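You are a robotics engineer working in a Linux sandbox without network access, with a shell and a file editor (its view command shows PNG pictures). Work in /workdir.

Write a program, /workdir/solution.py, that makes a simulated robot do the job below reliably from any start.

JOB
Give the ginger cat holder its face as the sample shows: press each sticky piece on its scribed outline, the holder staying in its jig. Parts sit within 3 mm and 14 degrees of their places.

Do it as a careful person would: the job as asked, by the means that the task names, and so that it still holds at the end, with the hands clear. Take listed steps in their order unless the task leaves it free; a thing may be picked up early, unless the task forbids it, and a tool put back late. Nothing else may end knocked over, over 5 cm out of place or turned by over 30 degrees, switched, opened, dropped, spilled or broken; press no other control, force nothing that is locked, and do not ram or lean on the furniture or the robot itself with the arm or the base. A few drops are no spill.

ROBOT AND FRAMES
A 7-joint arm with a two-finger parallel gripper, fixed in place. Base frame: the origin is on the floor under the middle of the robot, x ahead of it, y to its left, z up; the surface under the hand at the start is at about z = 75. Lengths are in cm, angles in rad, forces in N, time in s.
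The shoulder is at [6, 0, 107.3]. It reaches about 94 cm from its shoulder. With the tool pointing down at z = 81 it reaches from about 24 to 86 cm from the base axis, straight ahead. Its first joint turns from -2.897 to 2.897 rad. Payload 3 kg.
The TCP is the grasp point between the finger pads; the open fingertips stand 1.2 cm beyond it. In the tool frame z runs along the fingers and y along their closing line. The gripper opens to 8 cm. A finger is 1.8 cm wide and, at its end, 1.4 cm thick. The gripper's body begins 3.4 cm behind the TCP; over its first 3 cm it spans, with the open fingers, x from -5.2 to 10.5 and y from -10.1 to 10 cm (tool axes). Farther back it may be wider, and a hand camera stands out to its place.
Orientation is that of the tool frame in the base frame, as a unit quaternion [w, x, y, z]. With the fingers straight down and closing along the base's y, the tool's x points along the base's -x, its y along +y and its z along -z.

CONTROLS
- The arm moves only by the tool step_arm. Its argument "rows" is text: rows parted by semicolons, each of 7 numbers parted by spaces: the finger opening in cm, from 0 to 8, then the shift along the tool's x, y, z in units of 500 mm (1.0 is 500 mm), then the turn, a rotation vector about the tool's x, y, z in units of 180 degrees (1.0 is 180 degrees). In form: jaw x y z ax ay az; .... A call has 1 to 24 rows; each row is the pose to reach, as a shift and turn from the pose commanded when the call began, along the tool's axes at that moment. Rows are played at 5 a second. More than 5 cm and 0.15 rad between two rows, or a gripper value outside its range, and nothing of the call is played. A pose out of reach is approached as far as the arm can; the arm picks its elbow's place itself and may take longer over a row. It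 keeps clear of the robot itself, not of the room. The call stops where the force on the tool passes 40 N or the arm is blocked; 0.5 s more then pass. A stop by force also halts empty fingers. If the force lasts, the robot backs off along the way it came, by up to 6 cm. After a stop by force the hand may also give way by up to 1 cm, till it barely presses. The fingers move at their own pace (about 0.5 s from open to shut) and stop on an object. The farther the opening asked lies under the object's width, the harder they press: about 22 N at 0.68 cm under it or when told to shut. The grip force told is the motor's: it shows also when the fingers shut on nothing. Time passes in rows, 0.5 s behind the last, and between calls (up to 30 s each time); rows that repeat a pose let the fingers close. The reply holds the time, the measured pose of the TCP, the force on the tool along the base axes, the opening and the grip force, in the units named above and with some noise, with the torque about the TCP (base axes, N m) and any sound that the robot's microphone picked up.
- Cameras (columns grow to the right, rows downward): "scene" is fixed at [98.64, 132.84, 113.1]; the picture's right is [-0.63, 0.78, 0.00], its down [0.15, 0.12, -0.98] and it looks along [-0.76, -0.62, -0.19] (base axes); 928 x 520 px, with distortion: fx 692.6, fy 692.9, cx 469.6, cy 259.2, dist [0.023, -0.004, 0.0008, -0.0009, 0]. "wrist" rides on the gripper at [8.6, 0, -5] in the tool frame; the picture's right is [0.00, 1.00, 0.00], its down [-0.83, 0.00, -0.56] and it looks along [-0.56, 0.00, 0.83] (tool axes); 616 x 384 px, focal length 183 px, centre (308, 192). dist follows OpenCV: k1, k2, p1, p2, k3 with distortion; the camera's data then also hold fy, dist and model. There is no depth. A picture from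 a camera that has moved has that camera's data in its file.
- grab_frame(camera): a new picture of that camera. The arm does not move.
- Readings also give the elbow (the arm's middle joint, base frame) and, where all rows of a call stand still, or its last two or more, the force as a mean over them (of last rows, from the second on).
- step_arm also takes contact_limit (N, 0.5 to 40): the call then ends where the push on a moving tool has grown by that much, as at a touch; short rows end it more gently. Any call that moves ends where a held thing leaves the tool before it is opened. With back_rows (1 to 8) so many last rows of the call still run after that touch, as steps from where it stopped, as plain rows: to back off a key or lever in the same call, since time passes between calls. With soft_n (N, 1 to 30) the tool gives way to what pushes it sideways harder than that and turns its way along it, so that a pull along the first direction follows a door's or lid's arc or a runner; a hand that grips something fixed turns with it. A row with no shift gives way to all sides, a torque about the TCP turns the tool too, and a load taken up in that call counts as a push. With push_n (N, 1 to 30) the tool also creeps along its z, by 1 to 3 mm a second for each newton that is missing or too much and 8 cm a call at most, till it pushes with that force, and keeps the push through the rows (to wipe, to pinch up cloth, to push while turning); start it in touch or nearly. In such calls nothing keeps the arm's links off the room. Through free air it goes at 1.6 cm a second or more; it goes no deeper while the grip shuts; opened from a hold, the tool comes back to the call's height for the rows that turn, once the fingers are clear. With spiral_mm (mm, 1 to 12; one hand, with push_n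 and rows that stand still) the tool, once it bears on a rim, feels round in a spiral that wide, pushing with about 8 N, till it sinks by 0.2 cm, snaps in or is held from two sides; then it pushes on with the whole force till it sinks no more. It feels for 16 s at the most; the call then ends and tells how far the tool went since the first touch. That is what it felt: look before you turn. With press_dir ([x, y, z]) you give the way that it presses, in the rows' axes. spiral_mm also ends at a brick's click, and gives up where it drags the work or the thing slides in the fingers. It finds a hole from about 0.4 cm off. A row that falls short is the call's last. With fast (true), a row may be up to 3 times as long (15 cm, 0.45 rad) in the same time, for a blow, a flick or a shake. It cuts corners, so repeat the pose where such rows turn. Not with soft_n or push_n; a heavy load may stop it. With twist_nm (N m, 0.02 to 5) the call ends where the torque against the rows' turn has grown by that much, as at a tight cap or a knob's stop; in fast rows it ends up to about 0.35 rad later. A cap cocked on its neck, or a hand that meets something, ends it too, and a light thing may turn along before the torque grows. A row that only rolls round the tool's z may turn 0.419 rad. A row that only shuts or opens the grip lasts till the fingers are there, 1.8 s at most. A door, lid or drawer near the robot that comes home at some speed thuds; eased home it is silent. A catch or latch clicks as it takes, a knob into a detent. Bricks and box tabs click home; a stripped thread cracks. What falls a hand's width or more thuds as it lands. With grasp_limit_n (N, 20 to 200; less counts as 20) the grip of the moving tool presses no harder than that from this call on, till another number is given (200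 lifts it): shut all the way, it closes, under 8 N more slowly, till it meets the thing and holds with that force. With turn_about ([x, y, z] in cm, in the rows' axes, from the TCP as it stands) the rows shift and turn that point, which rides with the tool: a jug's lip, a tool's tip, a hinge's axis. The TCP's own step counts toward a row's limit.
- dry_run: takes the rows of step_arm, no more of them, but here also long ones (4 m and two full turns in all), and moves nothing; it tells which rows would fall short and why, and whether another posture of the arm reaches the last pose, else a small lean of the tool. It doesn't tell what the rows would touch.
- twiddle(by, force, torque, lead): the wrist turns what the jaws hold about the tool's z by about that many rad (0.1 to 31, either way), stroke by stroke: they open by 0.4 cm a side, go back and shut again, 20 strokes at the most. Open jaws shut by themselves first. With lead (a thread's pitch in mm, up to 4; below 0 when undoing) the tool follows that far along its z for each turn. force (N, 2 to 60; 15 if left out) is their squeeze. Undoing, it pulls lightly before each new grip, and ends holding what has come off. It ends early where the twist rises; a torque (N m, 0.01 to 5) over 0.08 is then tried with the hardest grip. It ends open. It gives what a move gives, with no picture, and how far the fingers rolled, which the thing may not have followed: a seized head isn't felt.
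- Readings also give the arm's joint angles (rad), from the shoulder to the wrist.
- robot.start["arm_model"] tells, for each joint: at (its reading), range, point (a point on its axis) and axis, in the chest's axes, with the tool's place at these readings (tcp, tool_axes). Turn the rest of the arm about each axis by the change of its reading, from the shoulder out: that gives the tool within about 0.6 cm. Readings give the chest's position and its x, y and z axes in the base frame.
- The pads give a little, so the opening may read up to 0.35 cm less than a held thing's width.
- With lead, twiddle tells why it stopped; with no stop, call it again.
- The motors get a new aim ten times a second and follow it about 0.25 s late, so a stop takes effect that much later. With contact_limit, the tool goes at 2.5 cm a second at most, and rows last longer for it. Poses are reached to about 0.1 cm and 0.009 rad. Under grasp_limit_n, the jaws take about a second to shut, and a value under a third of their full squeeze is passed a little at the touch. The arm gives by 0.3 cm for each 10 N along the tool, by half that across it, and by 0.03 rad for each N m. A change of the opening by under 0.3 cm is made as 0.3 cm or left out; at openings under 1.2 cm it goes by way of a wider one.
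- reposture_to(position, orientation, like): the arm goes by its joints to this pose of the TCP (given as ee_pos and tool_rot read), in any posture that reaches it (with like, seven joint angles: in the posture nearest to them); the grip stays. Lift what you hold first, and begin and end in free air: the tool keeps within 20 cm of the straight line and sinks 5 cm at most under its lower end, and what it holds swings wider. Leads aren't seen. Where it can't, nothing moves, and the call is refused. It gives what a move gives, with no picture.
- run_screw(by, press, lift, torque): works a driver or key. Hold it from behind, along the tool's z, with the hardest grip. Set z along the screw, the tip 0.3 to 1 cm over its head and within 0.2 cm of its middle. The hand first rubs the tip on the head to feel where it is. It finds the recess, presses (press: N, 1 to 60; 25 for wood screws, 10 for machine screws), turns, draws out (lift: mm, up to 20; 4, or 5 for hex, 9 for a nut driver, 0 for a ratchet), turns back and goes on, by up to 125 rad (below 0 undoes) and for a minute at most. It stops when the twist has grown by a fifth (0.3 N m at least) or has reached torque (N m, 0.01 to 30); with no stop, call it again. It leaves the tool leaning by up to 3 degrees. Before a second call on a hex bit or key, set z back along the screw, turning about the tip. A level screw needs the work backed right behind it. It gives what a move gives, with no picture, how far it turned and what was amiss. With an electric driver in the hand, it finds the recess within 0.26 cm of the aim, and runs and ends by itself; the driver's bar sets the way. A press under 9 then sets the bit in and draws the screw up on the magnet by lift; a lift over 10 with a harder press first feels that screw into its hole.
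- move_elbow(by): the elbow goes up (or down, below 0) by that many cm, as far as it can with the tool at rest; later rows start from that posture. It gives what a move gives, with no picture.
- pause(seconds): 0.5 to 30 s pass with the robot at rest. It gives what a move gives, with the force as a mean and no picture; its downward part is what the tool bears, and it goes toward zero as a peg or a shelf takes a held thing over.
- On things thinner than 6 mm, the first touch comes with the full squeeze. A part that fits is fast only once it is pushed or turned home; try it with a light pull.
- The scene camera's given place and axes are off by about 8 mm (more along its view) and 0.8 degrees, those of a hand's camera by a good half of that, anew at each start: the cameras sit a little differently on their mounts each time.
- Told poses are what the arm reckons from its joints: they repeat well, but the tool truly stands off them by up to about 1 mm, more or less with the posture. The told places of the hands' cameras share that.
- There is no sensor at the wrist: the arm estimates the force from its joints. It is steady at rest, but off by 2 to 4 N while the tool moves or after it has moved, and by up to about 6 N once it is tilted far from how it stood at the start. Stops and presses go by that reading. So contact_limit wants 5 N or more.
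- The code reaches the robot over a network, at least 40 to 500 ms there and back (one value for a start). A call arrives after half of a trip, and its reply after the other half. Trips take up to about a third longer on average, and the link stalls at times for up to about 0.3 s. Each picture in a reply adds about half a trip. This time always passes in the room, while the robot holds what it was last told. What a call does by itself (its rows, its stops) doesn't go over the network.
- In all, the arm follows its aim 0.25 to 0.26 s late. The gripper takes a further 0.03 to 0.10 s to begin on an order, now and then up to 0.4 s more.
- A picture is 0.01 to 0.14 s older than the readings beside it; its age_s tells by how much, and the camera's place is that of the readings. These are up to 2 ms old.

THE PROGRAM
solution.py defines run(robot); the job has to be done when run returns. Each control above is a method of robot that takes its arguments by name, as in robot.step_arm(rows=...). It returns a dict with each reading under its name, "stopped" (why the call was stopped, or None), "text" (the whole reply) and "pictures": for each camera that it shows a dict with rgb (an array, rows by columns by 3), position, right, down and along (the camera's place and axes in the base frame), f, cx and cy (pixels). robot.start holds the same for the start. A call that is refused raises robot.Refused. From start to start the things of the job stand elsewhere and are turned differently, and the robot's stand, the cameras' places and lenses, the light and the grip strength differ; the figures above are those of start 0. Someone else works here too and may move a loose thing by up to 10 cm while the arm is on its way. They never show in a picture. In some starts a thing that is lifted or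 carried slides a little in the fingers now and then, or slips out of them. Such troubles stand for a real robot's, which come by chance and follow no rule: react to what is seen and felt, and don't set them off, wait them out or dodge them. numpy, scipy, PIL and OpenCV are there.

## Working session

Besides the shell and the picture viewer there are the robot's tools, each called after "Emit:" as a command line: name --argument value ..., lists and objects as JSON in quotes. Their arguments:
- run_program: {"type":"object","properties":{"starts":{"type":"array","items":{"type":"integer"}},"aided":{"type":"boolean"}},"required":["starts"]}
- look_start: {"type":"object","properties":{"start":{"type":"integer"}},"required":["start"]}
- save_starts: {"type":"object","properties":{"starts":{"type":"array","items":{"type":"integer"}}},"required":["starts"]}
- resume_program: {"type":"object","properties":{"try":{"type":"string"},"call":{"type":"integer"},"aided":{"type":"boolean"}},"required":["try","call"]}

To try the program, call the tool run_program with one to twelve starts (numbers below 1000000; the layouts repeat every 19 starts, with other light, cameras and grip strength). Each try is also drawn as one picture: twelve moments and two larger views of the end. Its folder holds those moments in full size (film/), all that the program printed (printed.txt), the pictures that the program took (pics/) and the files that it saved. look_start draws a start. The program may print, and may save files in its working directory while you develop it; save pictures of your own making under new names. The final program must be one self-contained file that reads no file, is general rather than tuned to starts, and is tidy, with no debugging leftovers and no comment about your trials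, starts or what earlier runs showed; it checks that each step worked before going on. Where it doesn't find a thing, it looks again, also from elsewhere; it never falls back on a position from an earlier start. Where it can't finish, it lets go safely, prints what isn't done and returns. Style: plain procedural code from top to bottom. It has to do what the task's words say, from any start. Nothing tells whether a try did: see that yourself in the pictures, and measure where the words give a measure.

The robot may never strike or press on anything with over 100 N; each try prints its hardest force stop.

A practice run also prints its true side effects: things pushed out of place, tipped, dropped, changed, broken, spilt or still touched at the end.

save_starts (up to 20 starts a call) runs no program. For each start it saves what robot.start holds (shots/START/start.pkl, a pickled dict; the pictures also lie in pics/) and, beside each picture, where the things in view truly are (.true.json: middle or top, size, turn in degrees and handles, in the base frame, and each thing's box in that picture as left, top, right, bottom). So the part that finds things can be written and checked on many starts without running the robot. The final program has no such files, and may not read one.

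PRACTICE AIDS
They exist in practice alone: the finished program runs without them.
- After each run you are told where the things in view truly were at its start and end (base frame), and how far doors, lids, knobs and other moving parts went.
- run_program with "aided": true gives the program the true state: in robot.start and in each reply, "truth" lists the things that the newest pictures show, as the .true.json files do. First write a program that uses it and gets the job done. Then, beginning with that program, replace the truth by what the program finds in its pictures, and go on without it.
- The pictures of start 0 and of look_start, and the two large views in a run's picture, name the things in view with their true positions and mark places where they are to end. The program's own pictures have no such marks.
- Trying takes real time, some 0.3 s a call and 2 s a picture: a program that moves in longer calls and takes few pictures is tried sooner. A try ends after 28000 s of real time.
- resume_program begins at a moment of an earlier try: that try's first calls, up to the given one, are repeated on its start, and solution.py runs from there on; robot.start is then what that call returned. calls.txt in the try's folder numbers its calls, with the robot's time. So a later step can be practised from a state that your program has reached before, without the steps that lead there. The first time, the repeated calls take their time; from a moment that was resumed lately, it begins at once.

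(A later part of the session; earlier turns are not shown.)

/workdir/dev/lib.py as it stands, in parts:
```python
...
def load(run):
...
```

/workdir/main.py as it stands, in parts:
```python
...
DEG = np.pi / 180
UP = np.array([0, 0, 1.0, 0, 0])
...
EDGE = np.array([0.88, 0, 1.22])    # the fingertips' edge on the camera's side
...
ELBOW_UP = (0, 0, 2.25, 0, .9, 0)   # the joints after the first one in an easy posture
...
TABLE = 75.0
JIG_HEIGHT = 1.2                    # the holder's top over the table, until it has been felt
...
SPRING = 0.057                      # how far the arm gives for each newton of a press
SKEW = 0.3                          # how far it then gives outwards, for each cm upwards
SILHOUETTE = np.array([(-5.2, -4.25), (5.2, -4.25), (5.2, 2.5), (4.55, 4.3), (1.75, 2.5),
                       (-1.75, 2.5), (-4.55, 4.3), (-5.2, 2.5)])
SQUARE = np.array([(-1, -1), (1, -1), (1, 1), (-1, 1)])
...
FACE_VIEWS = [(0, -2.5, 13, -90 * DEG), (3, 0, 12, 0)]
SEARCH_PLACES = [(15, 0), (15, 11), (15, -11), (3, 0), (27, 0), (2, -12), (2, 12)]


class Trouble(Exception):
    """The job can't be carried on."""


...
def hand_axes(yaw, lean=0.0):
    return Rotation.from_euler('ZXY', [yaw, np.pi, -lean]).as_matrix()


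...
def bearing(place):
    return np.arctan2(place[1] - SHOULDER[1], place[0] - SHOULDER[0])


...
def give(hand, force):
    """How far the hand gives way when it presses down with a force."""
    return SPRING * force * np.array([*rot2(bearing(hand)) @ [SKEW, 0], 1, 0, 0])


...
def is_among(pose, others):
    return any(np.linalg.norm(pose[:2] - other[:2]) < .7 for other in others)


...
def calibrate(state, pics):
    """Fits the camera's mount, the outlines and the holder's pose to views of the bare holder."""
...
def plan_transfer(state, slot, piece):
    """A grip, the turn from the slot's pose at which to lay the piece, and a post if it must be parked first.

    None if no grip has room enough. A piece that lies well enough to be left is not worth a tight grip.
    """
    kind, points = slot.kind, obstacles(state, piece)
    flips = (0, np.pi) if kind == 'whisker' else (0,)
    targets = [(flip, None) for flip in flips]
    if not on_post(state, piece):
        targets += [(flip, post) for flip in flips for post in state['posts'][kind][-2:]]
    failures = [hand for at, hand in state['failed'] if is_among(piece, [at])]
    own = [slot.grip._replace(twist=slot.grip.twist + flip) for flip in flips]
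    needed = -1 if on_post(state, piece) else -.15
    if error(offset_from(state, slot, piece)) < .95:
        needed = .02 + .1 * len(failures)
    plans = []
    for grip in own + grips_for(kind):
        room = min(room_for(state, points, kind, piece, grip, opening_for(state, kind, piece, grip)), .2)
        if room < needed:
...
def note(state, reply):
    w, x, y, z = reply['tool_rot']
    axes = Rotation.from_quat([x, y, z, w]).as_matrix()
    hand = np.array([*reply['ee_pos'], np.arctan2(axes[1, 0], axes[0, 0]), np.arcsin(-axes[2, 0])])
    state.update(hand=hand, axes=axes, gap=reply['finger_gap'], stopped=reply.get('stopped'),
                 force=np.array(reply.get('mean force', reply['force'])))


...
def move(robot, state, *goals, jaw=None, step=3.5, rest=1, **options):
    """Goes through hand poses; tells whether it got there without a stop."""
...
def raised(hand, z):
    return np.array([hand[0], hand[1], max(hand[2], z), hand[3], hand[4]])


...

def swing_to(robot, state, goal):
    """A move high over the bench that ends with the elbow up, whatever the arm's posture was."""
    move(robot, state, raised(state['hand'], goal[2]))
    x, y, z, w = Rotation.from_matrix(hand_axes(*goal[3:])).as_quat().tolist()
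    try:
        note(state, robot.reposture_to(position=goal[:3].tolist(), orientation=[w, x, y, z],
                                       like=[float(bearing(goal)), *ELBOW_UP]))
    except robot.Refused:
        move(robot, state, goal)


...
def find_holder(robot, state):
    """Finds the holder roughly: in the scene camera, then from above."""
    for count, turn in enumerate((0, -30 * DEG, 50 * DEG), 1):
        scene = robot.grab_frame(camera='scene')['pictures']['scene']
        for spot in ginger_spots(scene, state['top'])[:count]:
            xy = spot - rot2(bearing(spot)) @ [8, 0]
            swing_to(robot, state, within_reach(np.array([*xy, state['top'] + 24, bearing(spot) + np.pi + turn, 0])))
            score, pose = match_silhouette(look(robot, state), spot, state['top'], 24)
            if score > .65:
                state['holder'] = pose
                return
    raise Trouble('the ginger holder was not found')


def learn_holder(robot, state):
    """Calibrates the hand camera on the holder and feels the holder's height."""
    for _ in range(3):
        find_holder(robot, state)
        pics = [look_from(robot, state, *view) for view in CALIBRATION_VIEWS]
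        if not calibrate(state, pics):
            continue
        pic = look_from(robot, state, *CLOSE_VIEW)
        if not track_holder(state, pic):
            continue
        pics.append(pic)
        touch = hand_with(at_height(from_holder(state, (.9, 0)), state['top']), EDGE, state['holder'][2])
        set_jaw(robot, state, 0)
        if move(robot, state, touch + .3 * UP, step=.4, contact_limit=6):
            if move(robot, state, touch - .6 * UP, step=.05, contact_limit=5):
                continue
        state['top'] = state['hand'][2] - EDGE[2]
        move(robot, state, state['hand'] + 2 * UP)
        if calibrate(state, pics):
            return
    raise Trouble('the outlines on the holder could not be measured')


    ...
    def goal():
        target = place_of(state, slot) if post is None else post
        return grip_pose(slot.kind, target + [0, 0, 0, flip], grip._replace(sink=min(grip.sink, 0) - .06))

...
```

```bash
cd /workdir && cp main.py dev/main_v4.py && python - <<'E'
s=open('main.py').read()
def rep(a,b):
    global s
    assert s.count(a)==1,a
    s=s.replace(a,b)
rep('''SEARCH_PLACES = [(15, 0), (15, 11), (15, -11), (3, 0), (27, 0), (2, -12), (2, 12)]
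''','''SEARCH_PLACES = [(15, 0), (15, 11), (15, -11), (3, 0), (27, 0), (2, -12), (2, 12)]

# Hand poses that lead an arm which is behind the robot's mast round its inner side to the front.
ROUND_MAST = np.array([(-38, 18, 120, 230 * DEG, 0), (-29, 0, 120, 310 * DEG, 0), (-16, 0, 120, 0, 0),
                       (-7, 2, 120, 350 * DEG, 0), (4, 13, 120, 280 * DEG, 0)])
''')
rep('''    state.update(hand=hand, axes=axes, gap=reply['finger_gap'], stopped=reply.get('stopped'),
                 force=np.array(reply.get('mean force', reply['force'])))
''','''    state.update(hand=hand, axes=axes, gap=reply['finger_gap'], stopped=reply.get('stopped'),
                 joints=reply['joint angles'], force=np.array(reply.get('mean force', reply['force'])))
''')
rep('''def swing_to(robot, state, goal):
    """A move high over the bench that ends with the elbow up, whatever the arm's posture was."""
    move(robot, state, raised(state['hand'], goal[2]))
    x, y, z, w = Rotation.from_matrix(hand_axes(*goal[3:])).as_quat().tolist()
    try:
        note(state, robot.reposture_to(position=goal[:3].tolist(), orientation=[w, x, y, z],
                                       like=[float(bearing(goal)), *ELBOW_UP]))
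    except robot.Refused:
        move(robot, state, goal)
''','''def swing(robot, state, goal, like):
    """Goes to a hand pose by the joints, ending near some joint angles; False if there is no way."""
    x, y, z, w = Rotation.from_matrix(hand_axes(*goal[3:])).as_quat().tolist()
    try:
        note(state, robot.reposture_to(position=goal[:3].tolist(), orientation=[w, x, y, z],
                                       like=[float(angle) for angle in like]))
    except robot.Refused:
        return False
    return True


def swing_over(robot, state, goal):
    """A move high over the bench that ends with the elbow up, whatever the arm's posture was."""
    elbow_up = [bearing(goal), *ELBOW_UP]
    move(robot, state, raised(state['hand'], goal[2]))
    if swing(robot, state, goal, elbow_up):
        return
    if state['hand'][0] < 0 < state['hand'][1]:
        for pose in ROUND_MAST:
            if not swing(robot, state, pose, state['joints']):
                break
    if not swing(robot, state, goal, elbow_up):
        move(robot, state, goal)


def feel_down(robot, state, lowest):
    """Lowers the hand until it touches, and makes sure by a light push; False if it meets nothing."""
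    for _ in range(4):
        if move(robot, state, lowest, step=.05, contact_limit=5):
            break
        stop = state['hand']
        move(robot, state, stop - give(stop, 5), rest=2)
        if stop[2] - state['hand'][2] < .12:
            return True
    return False
''')
rep("            swing_to(robot, state, within","            swing_over(robot, state, within")
rep('''        if move(robot, state, touch + .3 * UP, step=.4, contact_limit=6):
            if move(robot, state, touch - .6 * UP, step=.05, contact_limit=5):
                continue
        state['top'] = state['hand'][2] - EDGE[2]
        move(robot, state, state['hand'] + 2 * UP)
        if calibrate(state, pics):
            return
''','''        move(robot, state, touch + .3 * UP, step=.4, contact_limit=6)
        felt = feel_down(robot, state, touch - .6 * UP) and abs(state['hand'][2] - touch[2]) < .8
        if felt:
            state['top'] = state['hand'][2] - EDGE[2] + PAD_GIVE
        move(robot, state, state['hand'] + 2.3 * UP)
        if felt and calibrate(state, pics):
            return
''')
rep('''SKEW = 0.3 ''','''PAD_GIVE = 0.02                     # how far the fingertips give under a light push
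SKEW = 0.3 ''')
rep('''        targets += [(flip, post) for flip in flips for post in state['posts'][kind][-2:]]
''','''        free = [post for post in state['posts'][kind] if not is_among(post, state['loose'][kind])]
        targets += [(flip, post) for flip in flips for post in free[-2:]]
''')
s=s.replace('''PAD_GIVE = 0.02                     # how far the fingertips give under a light push
SKEW = 0.3                          # how far it then gives outwards, for each cm upwards
''','''SKEW = 0.3                          # how far it then gives outwards, for each cm upwards
PAD_GIVE = 0.02                     # how far the fingertips give under a light push
''')
open('main.py','w').write(s)
E
cat > dev/exp13.py <<'E'

def _experiment(robot):
    state = {'jaw': 8.0, 'top': TABLE + JIG_HEIGHT, 'mount': np.zeros(6), 'offsets': [], 'lying': {}, 'pressed': {}}
    note(state, robot.start)
    learn_holder(robot, state)
    move(robot, state, raised(state['hand'], state['top'] + 18), step=2)
    print([(e['name'][:4], round(e['reply']['ee_pos'][2] - 1.22, 2)) for e in _LOG if e['name'] != 'grab_frame' and (e['name'] != 'step_arm' or e['reply']['ee_pos'][2] < 78)], state['top'])
E
cat main.py dev/wrap.py dev/exp13.py > solution.py; python -c "import main"; grep -n "PAD_GIVE\|SKEW\|SPRING" main.py; python - <<'E'
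import pickle
D=pickle.load(open('/workdir/runs/025_start116/log.pkl','rb'))
print({e['name']:list(e['reply'].keys()) for e in D['log']})
E
```

```text
37:SPRING = 0.057                      # how far the arm gives for each newton of a press
38:SKEW = 0.3                          # how far it then gives outwards, for each cm upwards
39:PAD_GIVE = 0.02                     # how far the fingertips give under a light push
160:    return SPRING * force * np.array([*rot2(bearing(hand)) @ [SKEW, 0], 1, 0, 0])
780:            state['top'] = state['hand'][2] - EDGE[2] + PAD_GIVE
{'grab_frame': ['stopped', 'text', 'taken', 'pictures'], 'step_arm': ['stopped', 'text', 'clock', 'ee_pos', 'tool_rot', 'force', 'moment', 'finger_gap', 'grasp_force', 'joint angles', 'elbow', "joints allow a turn about the tool's z of", 'chest position', 'chest axes', 'stops so far', 'pictures'], 'reposture_to': ['stopped', 'text', 'clock', 'ee_pos', 'tool_rot', 'force', 'moment', 'finger_gap', 'grasp_force', 'joint angles', 'elbow', 'chest position', 'chest axes', 'pictures']}
```

Emit:
run_program --starts '[116,225,246,213]' --aided true

```text
start 116: the program ran to its end; ended at 35 s after 22 calls; force stops 0; side effects: none; picture: runs/035_start116/film.png
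truly, at the start (base frame, cm): nose patch middle [18.6, 74.6, 76.6], turned -5.0 degrees; eye patch middle [15.0, 75.0, 76.6], turned -5.0 degrees; eye patch middle [22.2, 74.3, 76.6], turned -5.0 degrees; ear patch middle [16.4, 70.2, 76.6], turned -5.0 degrees; ear patch middle [21.1, 69.8, 76.6], turned -5.0 degrees; cream whisker middle [14.1, 64.8, 76.6], turned 85.0 degrees; cream whisker middle [17.7, 64.5, 76.6], turned 85.0 degrees; cream whisker middle [21.3, 64.2, 76.6], turned 85.0 degrees; cream whisker middle [24.8, 63.8, 76.6], turned 85.0 degrees
truly, at the end (base frame, cm): nose patch middle [18.6, 74.6, 76.6], turned -5.0 degrees; eye patch middle [15.0, 75.0, 76.6], turned -5.0 degrees; eye patch middle [22.2, 74.3, 76.6], turned -5.0 degrees; ear patch middle [16.4, 70.2, 76.6], turned -5.0 degrees; ear patch middle [21.1, 69.8, 76.6], turned -5.0 degrees; cream whisker middle [14.1, 64.8, 76.6], turned 85.0 degrees; cream whisker middle [17.7, 64.5, 76.6], turned 85.0 degrees; cream whisker middle [21.3, 64.2, 76.6], turned 85.0 degrees; cream whisker middle [24.8, 63.8, 76.6], turned 85.0 degrees; ginger cat holder middle [2.2, 65.9, 76.0], turned 0.0 degrees; steel jig plate middle [2.2, 66.0, 75.5], turned 0.0 degrees; sample middle [-11.2, 65.1, 79.9], turned 0.0 degrees; leather patch middle [5.4, 78.7, 75.6], turned -165.0 degrees; leather patch middle [5.5, 78.7, 75.4], turned -164.0 degrees; leather patch middle [5.1, 78.8, 75.3], turned -166.0 degrees; leather patch middle [5.5, 78.7, 75.2], turned -163.0 degrees
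[('repo', 98.93), ('step', 76.5), ('step', 76.23), ('step', 76.22)] 76.24
wall 41 {'search_pieces': 0, 'measure_piece': 0, 'pick': 0, 'lay': 0, 'press': 0, 'track_holder': 0}
errors

start 225: the program ran to its end; ended at 41 s after 28 calls; force stops 0; side effects: none; picture: runs/035_start225/film.png
truly, at the start (base frame, cm): nose patch middle [18.6, 75.3, 76.6], turned -2.0 degrees; eye patch middle [15.0, 75.5, 76.6], turned -2.0 degrees; eye patch middle [22.2, 75.2, 76.6], turned -2.0 degrees; ear patch middle [16.7, 70.8, 76.6], turned -2.0 degrees; ear patch middle [21.5, 70.6, 76.6], turned -2.0 degrees; cream whisker middle [14.7, 65.3, 76.6], turned 88.0 degrees; cream whisker middle [18.3, 65.2, 76.6], turned 88.0 degrees; cream whisker middle [21.9, 65.0, 76.6], turned 88.0 degrees; cream whisker middle [25.5, 64.9, 76.6], turned 88.0 degrees; sample middle [-11.2, 65.1, 79.9], turned 0.0 degrees; brown whisker middle [-25.4, 68.8, 75.6], turned 28.0 degrees; brown whisker middle [-20.5, 69.4, 75.6], turned 164.0 degrees; brown cat holder middle [-23.0, 69.4, 75.3], turned -174.0 degrees; brown nose middle [-23.1, 70.1, 75.5], turned -174.0 degrees; crooked brown whisker middle [-25.9, 70.9, 75.6], turned -126.0 degrees; brown whisker middle [-20.7, 71.3, 75.6], turned 28.0 degrees
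truly, at the end (base frame, cm): nose patch middle [18.6, 75.3, 76.6], turned -2.0 degrees; eye patch middle [15.0, 75.5, 76.6], turned -2.0 degrees; eye patch middle [22.2, 75.2, 76.6], turned -2.0 degrees; ear patch middle [16.7, 70.8, 76.6], turned -2.0 degrees; ear patch middle [21.5, 70.6, 76.6], turned -2.0 degrees; cream whisker middle [14.7, 65.3, 76.6], turned 88.0 degrees; cream whisker middle [18.3, 65.2, 76.6], turned 88.0 degrees; cream whisker middle [21.9, 65.0, 76.6], turned 88.0 degrees; cream whisker middle [25.5, 64.9, 76.6], turned 88.0 degrees; ginger cat holder middle [2.2, 65.9, 76.0], turned 0.0 degrees; steel jig plate middle [2.2, 66.0, 75.5], turned 0.0 degrees; sample middle [-11.2, 65.1, 79.9], turned 0.0 degrees; leather patch middle [5.4, 78.7, 75.6], turned -165.0 degrees; leather patch middle [5.5, 78.7, 75.4], turned -164.0 degrees; leather patch middle [5.1, 78.8, 75.3], turned -166.0 degrees; leather patch middle [5.5, 78.7, 75.2], turned -163.0 degrees
[('repo', 118.8), ('repo', 118.79), ('repo', 118.75), ('repo', 118.84), ('repo', 118.79), ('repo', 98.96), ('step', 76.56), ('step', 76.22), ('step', 76.22)] 76.24
wall 48 {'search_pieces': 0, 'measure_piece': 0, 'pick': 0, 'lay': 0, 'press': 0, 'track_holder': 0}
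errors

start 246: the program ran to its end; ended at 45 s after 28 calls; force stops 0; side effects: none; picture: runs/035_start246/film.png
truly, at the start (base frame, cm): nose patch middle [22.6, 70.6, 76.6], turned 6.0 degrees; eye patch middle [19.0, 70.2, 76.6], turned 6.0 degrees; eye patch middle [26.1, 71.0, 76.6], turned 6.0 degrees; ear patch middle [21.3, 65.8, 76.6], turned 6.0 degrees; ear patch middle [26.1, 66.4, 76.6], turned 6.0 degrees; cream whisker middle [20.1, 60.1, 76.6], turned 96.0 degrees; cream whisker middle [23.7, 60.5, 76.6], turned 96.0 degrees; cream whisker middle [27.3, 60.9, 76.6], turned 96.0 degrees; cream whisker middle [30.8, 61.3, 76.6], turned 96.0 degrees; sample middle [-6.2, 60.1, 79.9], turned 0.0 degrees; brown whisker middle [-20.4, 63.8, 75.6], turned 28.0 degrees; brown whisker middle [-15.5, 64.4, 75.6], turned 164.0 degrees; rivet press ram middle [-30.0, 74.0, 89.5], slid to -0.0 (shut 0.0, open 2.6); brown cat holder middle [-18.0, 64.4, 75.3], turned -174.0 degrees; crooked brown whisker middle [-20.9, 65.9, 75.6], turned -126.0 degrees; rivet press lever middle [-33.4, 77.8, 103.9], turned to -0.0 degrees (shut 0.0, open 55.0)
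truly, at the end (base frame, cm): nose patch middle [22.6, 70.6, 76.6], turned 6.0 degrees; eye patch middle [19.0, 70.2, 76.6], turned 6.0 degrees; eye patch middle [26.1, 71.0, 76.6], turned 6.0 degrees; ear patch middle [21.3, 65.8, 76.6], turned 6.0 degrees; ear patch middle [26.1, 66.4, 76.6], turned 6.0 degrees; cream whisker middle [20.1, 60.1, 76.6], turned 96.0 degrees; cream whisker middle [23.7, 60.5, 76.6], turned 96.0 degrees; cream whisker middle [27.3, 60.9, 76.6], turned 96.0 degrees; cream whisker middle [30.8, 61.3, 76.6], turned 96.0 degrees; ginger cat holder middle [7.2, 60.9, 76.0], turned 0.0 degrees; steel jig plate middle [7.2, 61.0, 75.5], turned 0.0 degrees; sample middle [-6.2, 60.1, 79.9], turned 0.0 degrees; leather patch middle [10.4, 73.7, 75.6], turned -165.0 degrees; leather patch middle [10.5, 73.7, 75.4], turned -164.0 degrees; leather patch middle [10.1, 73.8, 75.3], turned -166.0 degrees; leather patch middle [10.5, 73.7, 75.2], turned -163.0 degrees
truly, parts that move: rivet press ram slides from 0 (shut) to 26 (open) mm: -0 at the start, -0 to -0 on the way, -0 at the end; rivet press lever turns from 0 (shut) to 55 (open) degrees: -0 at the start, -0 to -0 on the way, -0 at the end
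[('repo', 118.78), ('repo', 118.75), ('repo', 118.76), ('repo', 118.75), ('repo', 118.82), ('repo', 98.94), ('step', 76.49), ('step', 76.26), ('step', 76.26)] 76.28
wall 51 {'search_pieces': 0, 'measure_piece': 0, 'pick': 0, 'lay': 0, 'press': 0, 'track_holder': 0}
errors

start 213: the program ran to its end; ended at 41 s after 28 calls; force stops 0; side effects: none; picture: runs/035_start213/film.png
truly, at the start (base frame, cm): nose patch middle [17.6, 65.2, 76.6], turned -2.0 degrees; eye patch middle [14.0, 65.4, 76.6], turned -2.0 degrees; eye patch middle [21.2, 65.1, 76.6], turned -2.0 degrees; ear patch middle [15.6, 60.7, 76.6], turned -2.0 degrees; ear patch middle [20.4, 60.5, 76.6], turned -2.0 degrees; cream whisker middle [13.7, 55.2, 76.6], turned 88.0 degrees; cream whisker middle [17.3, 55.1, 76.6], turned 88.0 degrees; cream whisker middle [20.9, 54.9, 76.6], turned 88.0 degrees; cream whisker middle [24.5, 54.8, 76.6], turned 88.0 degrees; sample middle [-11.2, 55.1, 79.9], turned 0.0 degrees; brown whisker middle [-20.5, 59.4, 75.6], turned 164.0 degrees; brown whisker middle [-25.4, 58.8, 75.6], turned 28.0 degrees; brown cat holder middle [-23.0, 59.4, 75.3], turned -174.0 degrees; brown whisker middle [-20.7, 61.3, 75.6], turned 28.0 degrees; crooked brown whisker middle [-25.9, 60.9, 75.6], turned -126.0 degrees; rivet press ram middle [-35.0, 69.0, 89.5], slid to -0.0 (shut 0.0, open 2.6)
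truly, at the end (base frame, cm): nose patch middle [17.6, 65.2, 76.6], turned -2.0 degrees; eye patch middle [14.0, 65.4, 76.6], turned -2.0 degrees; eye patch middle [21.2, 65.1, 76.6], turned -2.0 degrees; ear patch middle [15.6, 60.7, 76.6], turned -2.0 degrees; ear patch middle [20.4, 60.5, 76.6], turned -2.0 degrees; cream whisker middle [13.7, 55.2, 76.6], turned 88.0 degrees; cream whisker middle [17.3, 55.1, 76.6], turned 88.0 degrees; cream whisker middle [20.9, 54.9, 76.6], turned 88.0 degrees; cream whisker middle [24.5, 54.8, 76.6], turned 88.0 degrees; ginger cat holder middle [2.2, 55.9, 76.0], turned 0.0 degrees; steel jig plate middle [2.2, 56.0, 75.5], turned 0.0 degrees; sample middle [-11.2, 55.1, 79.9], turned 0.0 degrees; leather patch middle [5.4, 68.7, 75.6], turned -165.0 degrees; leather patch middle [5.5, 68.7, 75.4], turned -164.0 degrees; leather patch middle [5.1, 68.8, 75.3], turned -166.0 degrees; leather patch middle [5.5, 68.7, 75.2], turned -163.0 degrees
truly, parts that move: rivet press ram slides from 0 (shut) to 26 (open) mm: -0 at the start, -0 to -0 on the way, -0 at the end
[('repo', 118.74), ('repo', 118.82), ('repo', 118.79), ('repo', 118.76), ('repo', 118.74), ('repo', 98.91), ('step', 76.54), ('step', 76.21), ('step', 76.21)] 76.23
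wall 48 {'search_pieces': 0, 'measure_piece': 0, 'pick': 0, 'lay': 0, 'press': 0, 'track_holder': 0}
errors
```

```bash
cd /workdir && sed -i '/^PAD_GIVE/d; s/ - EDGE\[2\] + PAD_GIVE/ - EDGE[2]/' main.py && grep -n PAD_GIVE main.py; cp main.py solution.py; python -c "import solution"; ls runs/025_start117; cat dev/fails.py | head -30; head -5 runs/025_start117/calls.txt | cut -c1-200
```

```text
calls.txt
film
film.png
log.pkl
pics
printed.txt
solution.py
trace.txt
import sys,pickle,numpy as np,re
sys.path.insert(0,'/workdir'); import main as M
np.set_printoptions(precision=2,suppress=True,linewidth=200,floatmode='fixed',sign=' ')
for run in sys.argv[1:]:
    D=pickle.load(open('runs/%s/log.pkl'%run,'rb')); L=D['log']; T=open('runs/%s/trace.txt'%run).read().split('\n')
    print('=====',run); meas=None; plan=''
    for l in T:
        if 'measure_piece' in l: meas=l; plan=''
        if 'plan_transfer' in l: plan=re.sub(r'\s+',' ',l.split('plan_transfer')[1])
        if ' pick ' in l and (plan or 'None' in l):
            n=int(l.split()[0]); n0=int(meas.split()[0])
            rep=L[n0-1]['reply']; s=dict(L[n0-1]['st'])
            m=re.search(r'\[(.*)\]',meas); 
            if not m: continue
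            p=np.array(m.group(1).split(),float)
            tr=[(np.r_[M.to_holder(s,np.array(t['centre'])),t['foot_top_z'][0],t['yaw'],t['tilt']],t['name']) for t in rep.get('truth',[]) if 'patch' in t['name'] or 'whisker' in t['name']]
            tr=min(tr,key=lambda a:np.linalg.norm(a[0][:2]-p[:2]))
            out=[]
            for e in L[max(n0,n-7):n]:
                if e['name']!='step_arm': continue
                s=dict(e['st']); M.note(s,e['reply']); ed=s['hand'][:3]+s['axes']@M.EDGE
                out.append('%.2f%s/%.2f'%(ed[2],'S' if e['reply']['stopped'] else '',s['gap']))
            print(n,'FAIL' if 'None' in l else 'ok  ',tr[1][:7],p,'true',tr[0],plan.replace('array','').replace('.,',','),' '.join(out))
1 0.3 s grab_frame
2 1.9 s step_arm
3 5.1 s reposture_to
4 5.5 s grab_frame
5 9.3 s step_arm
```

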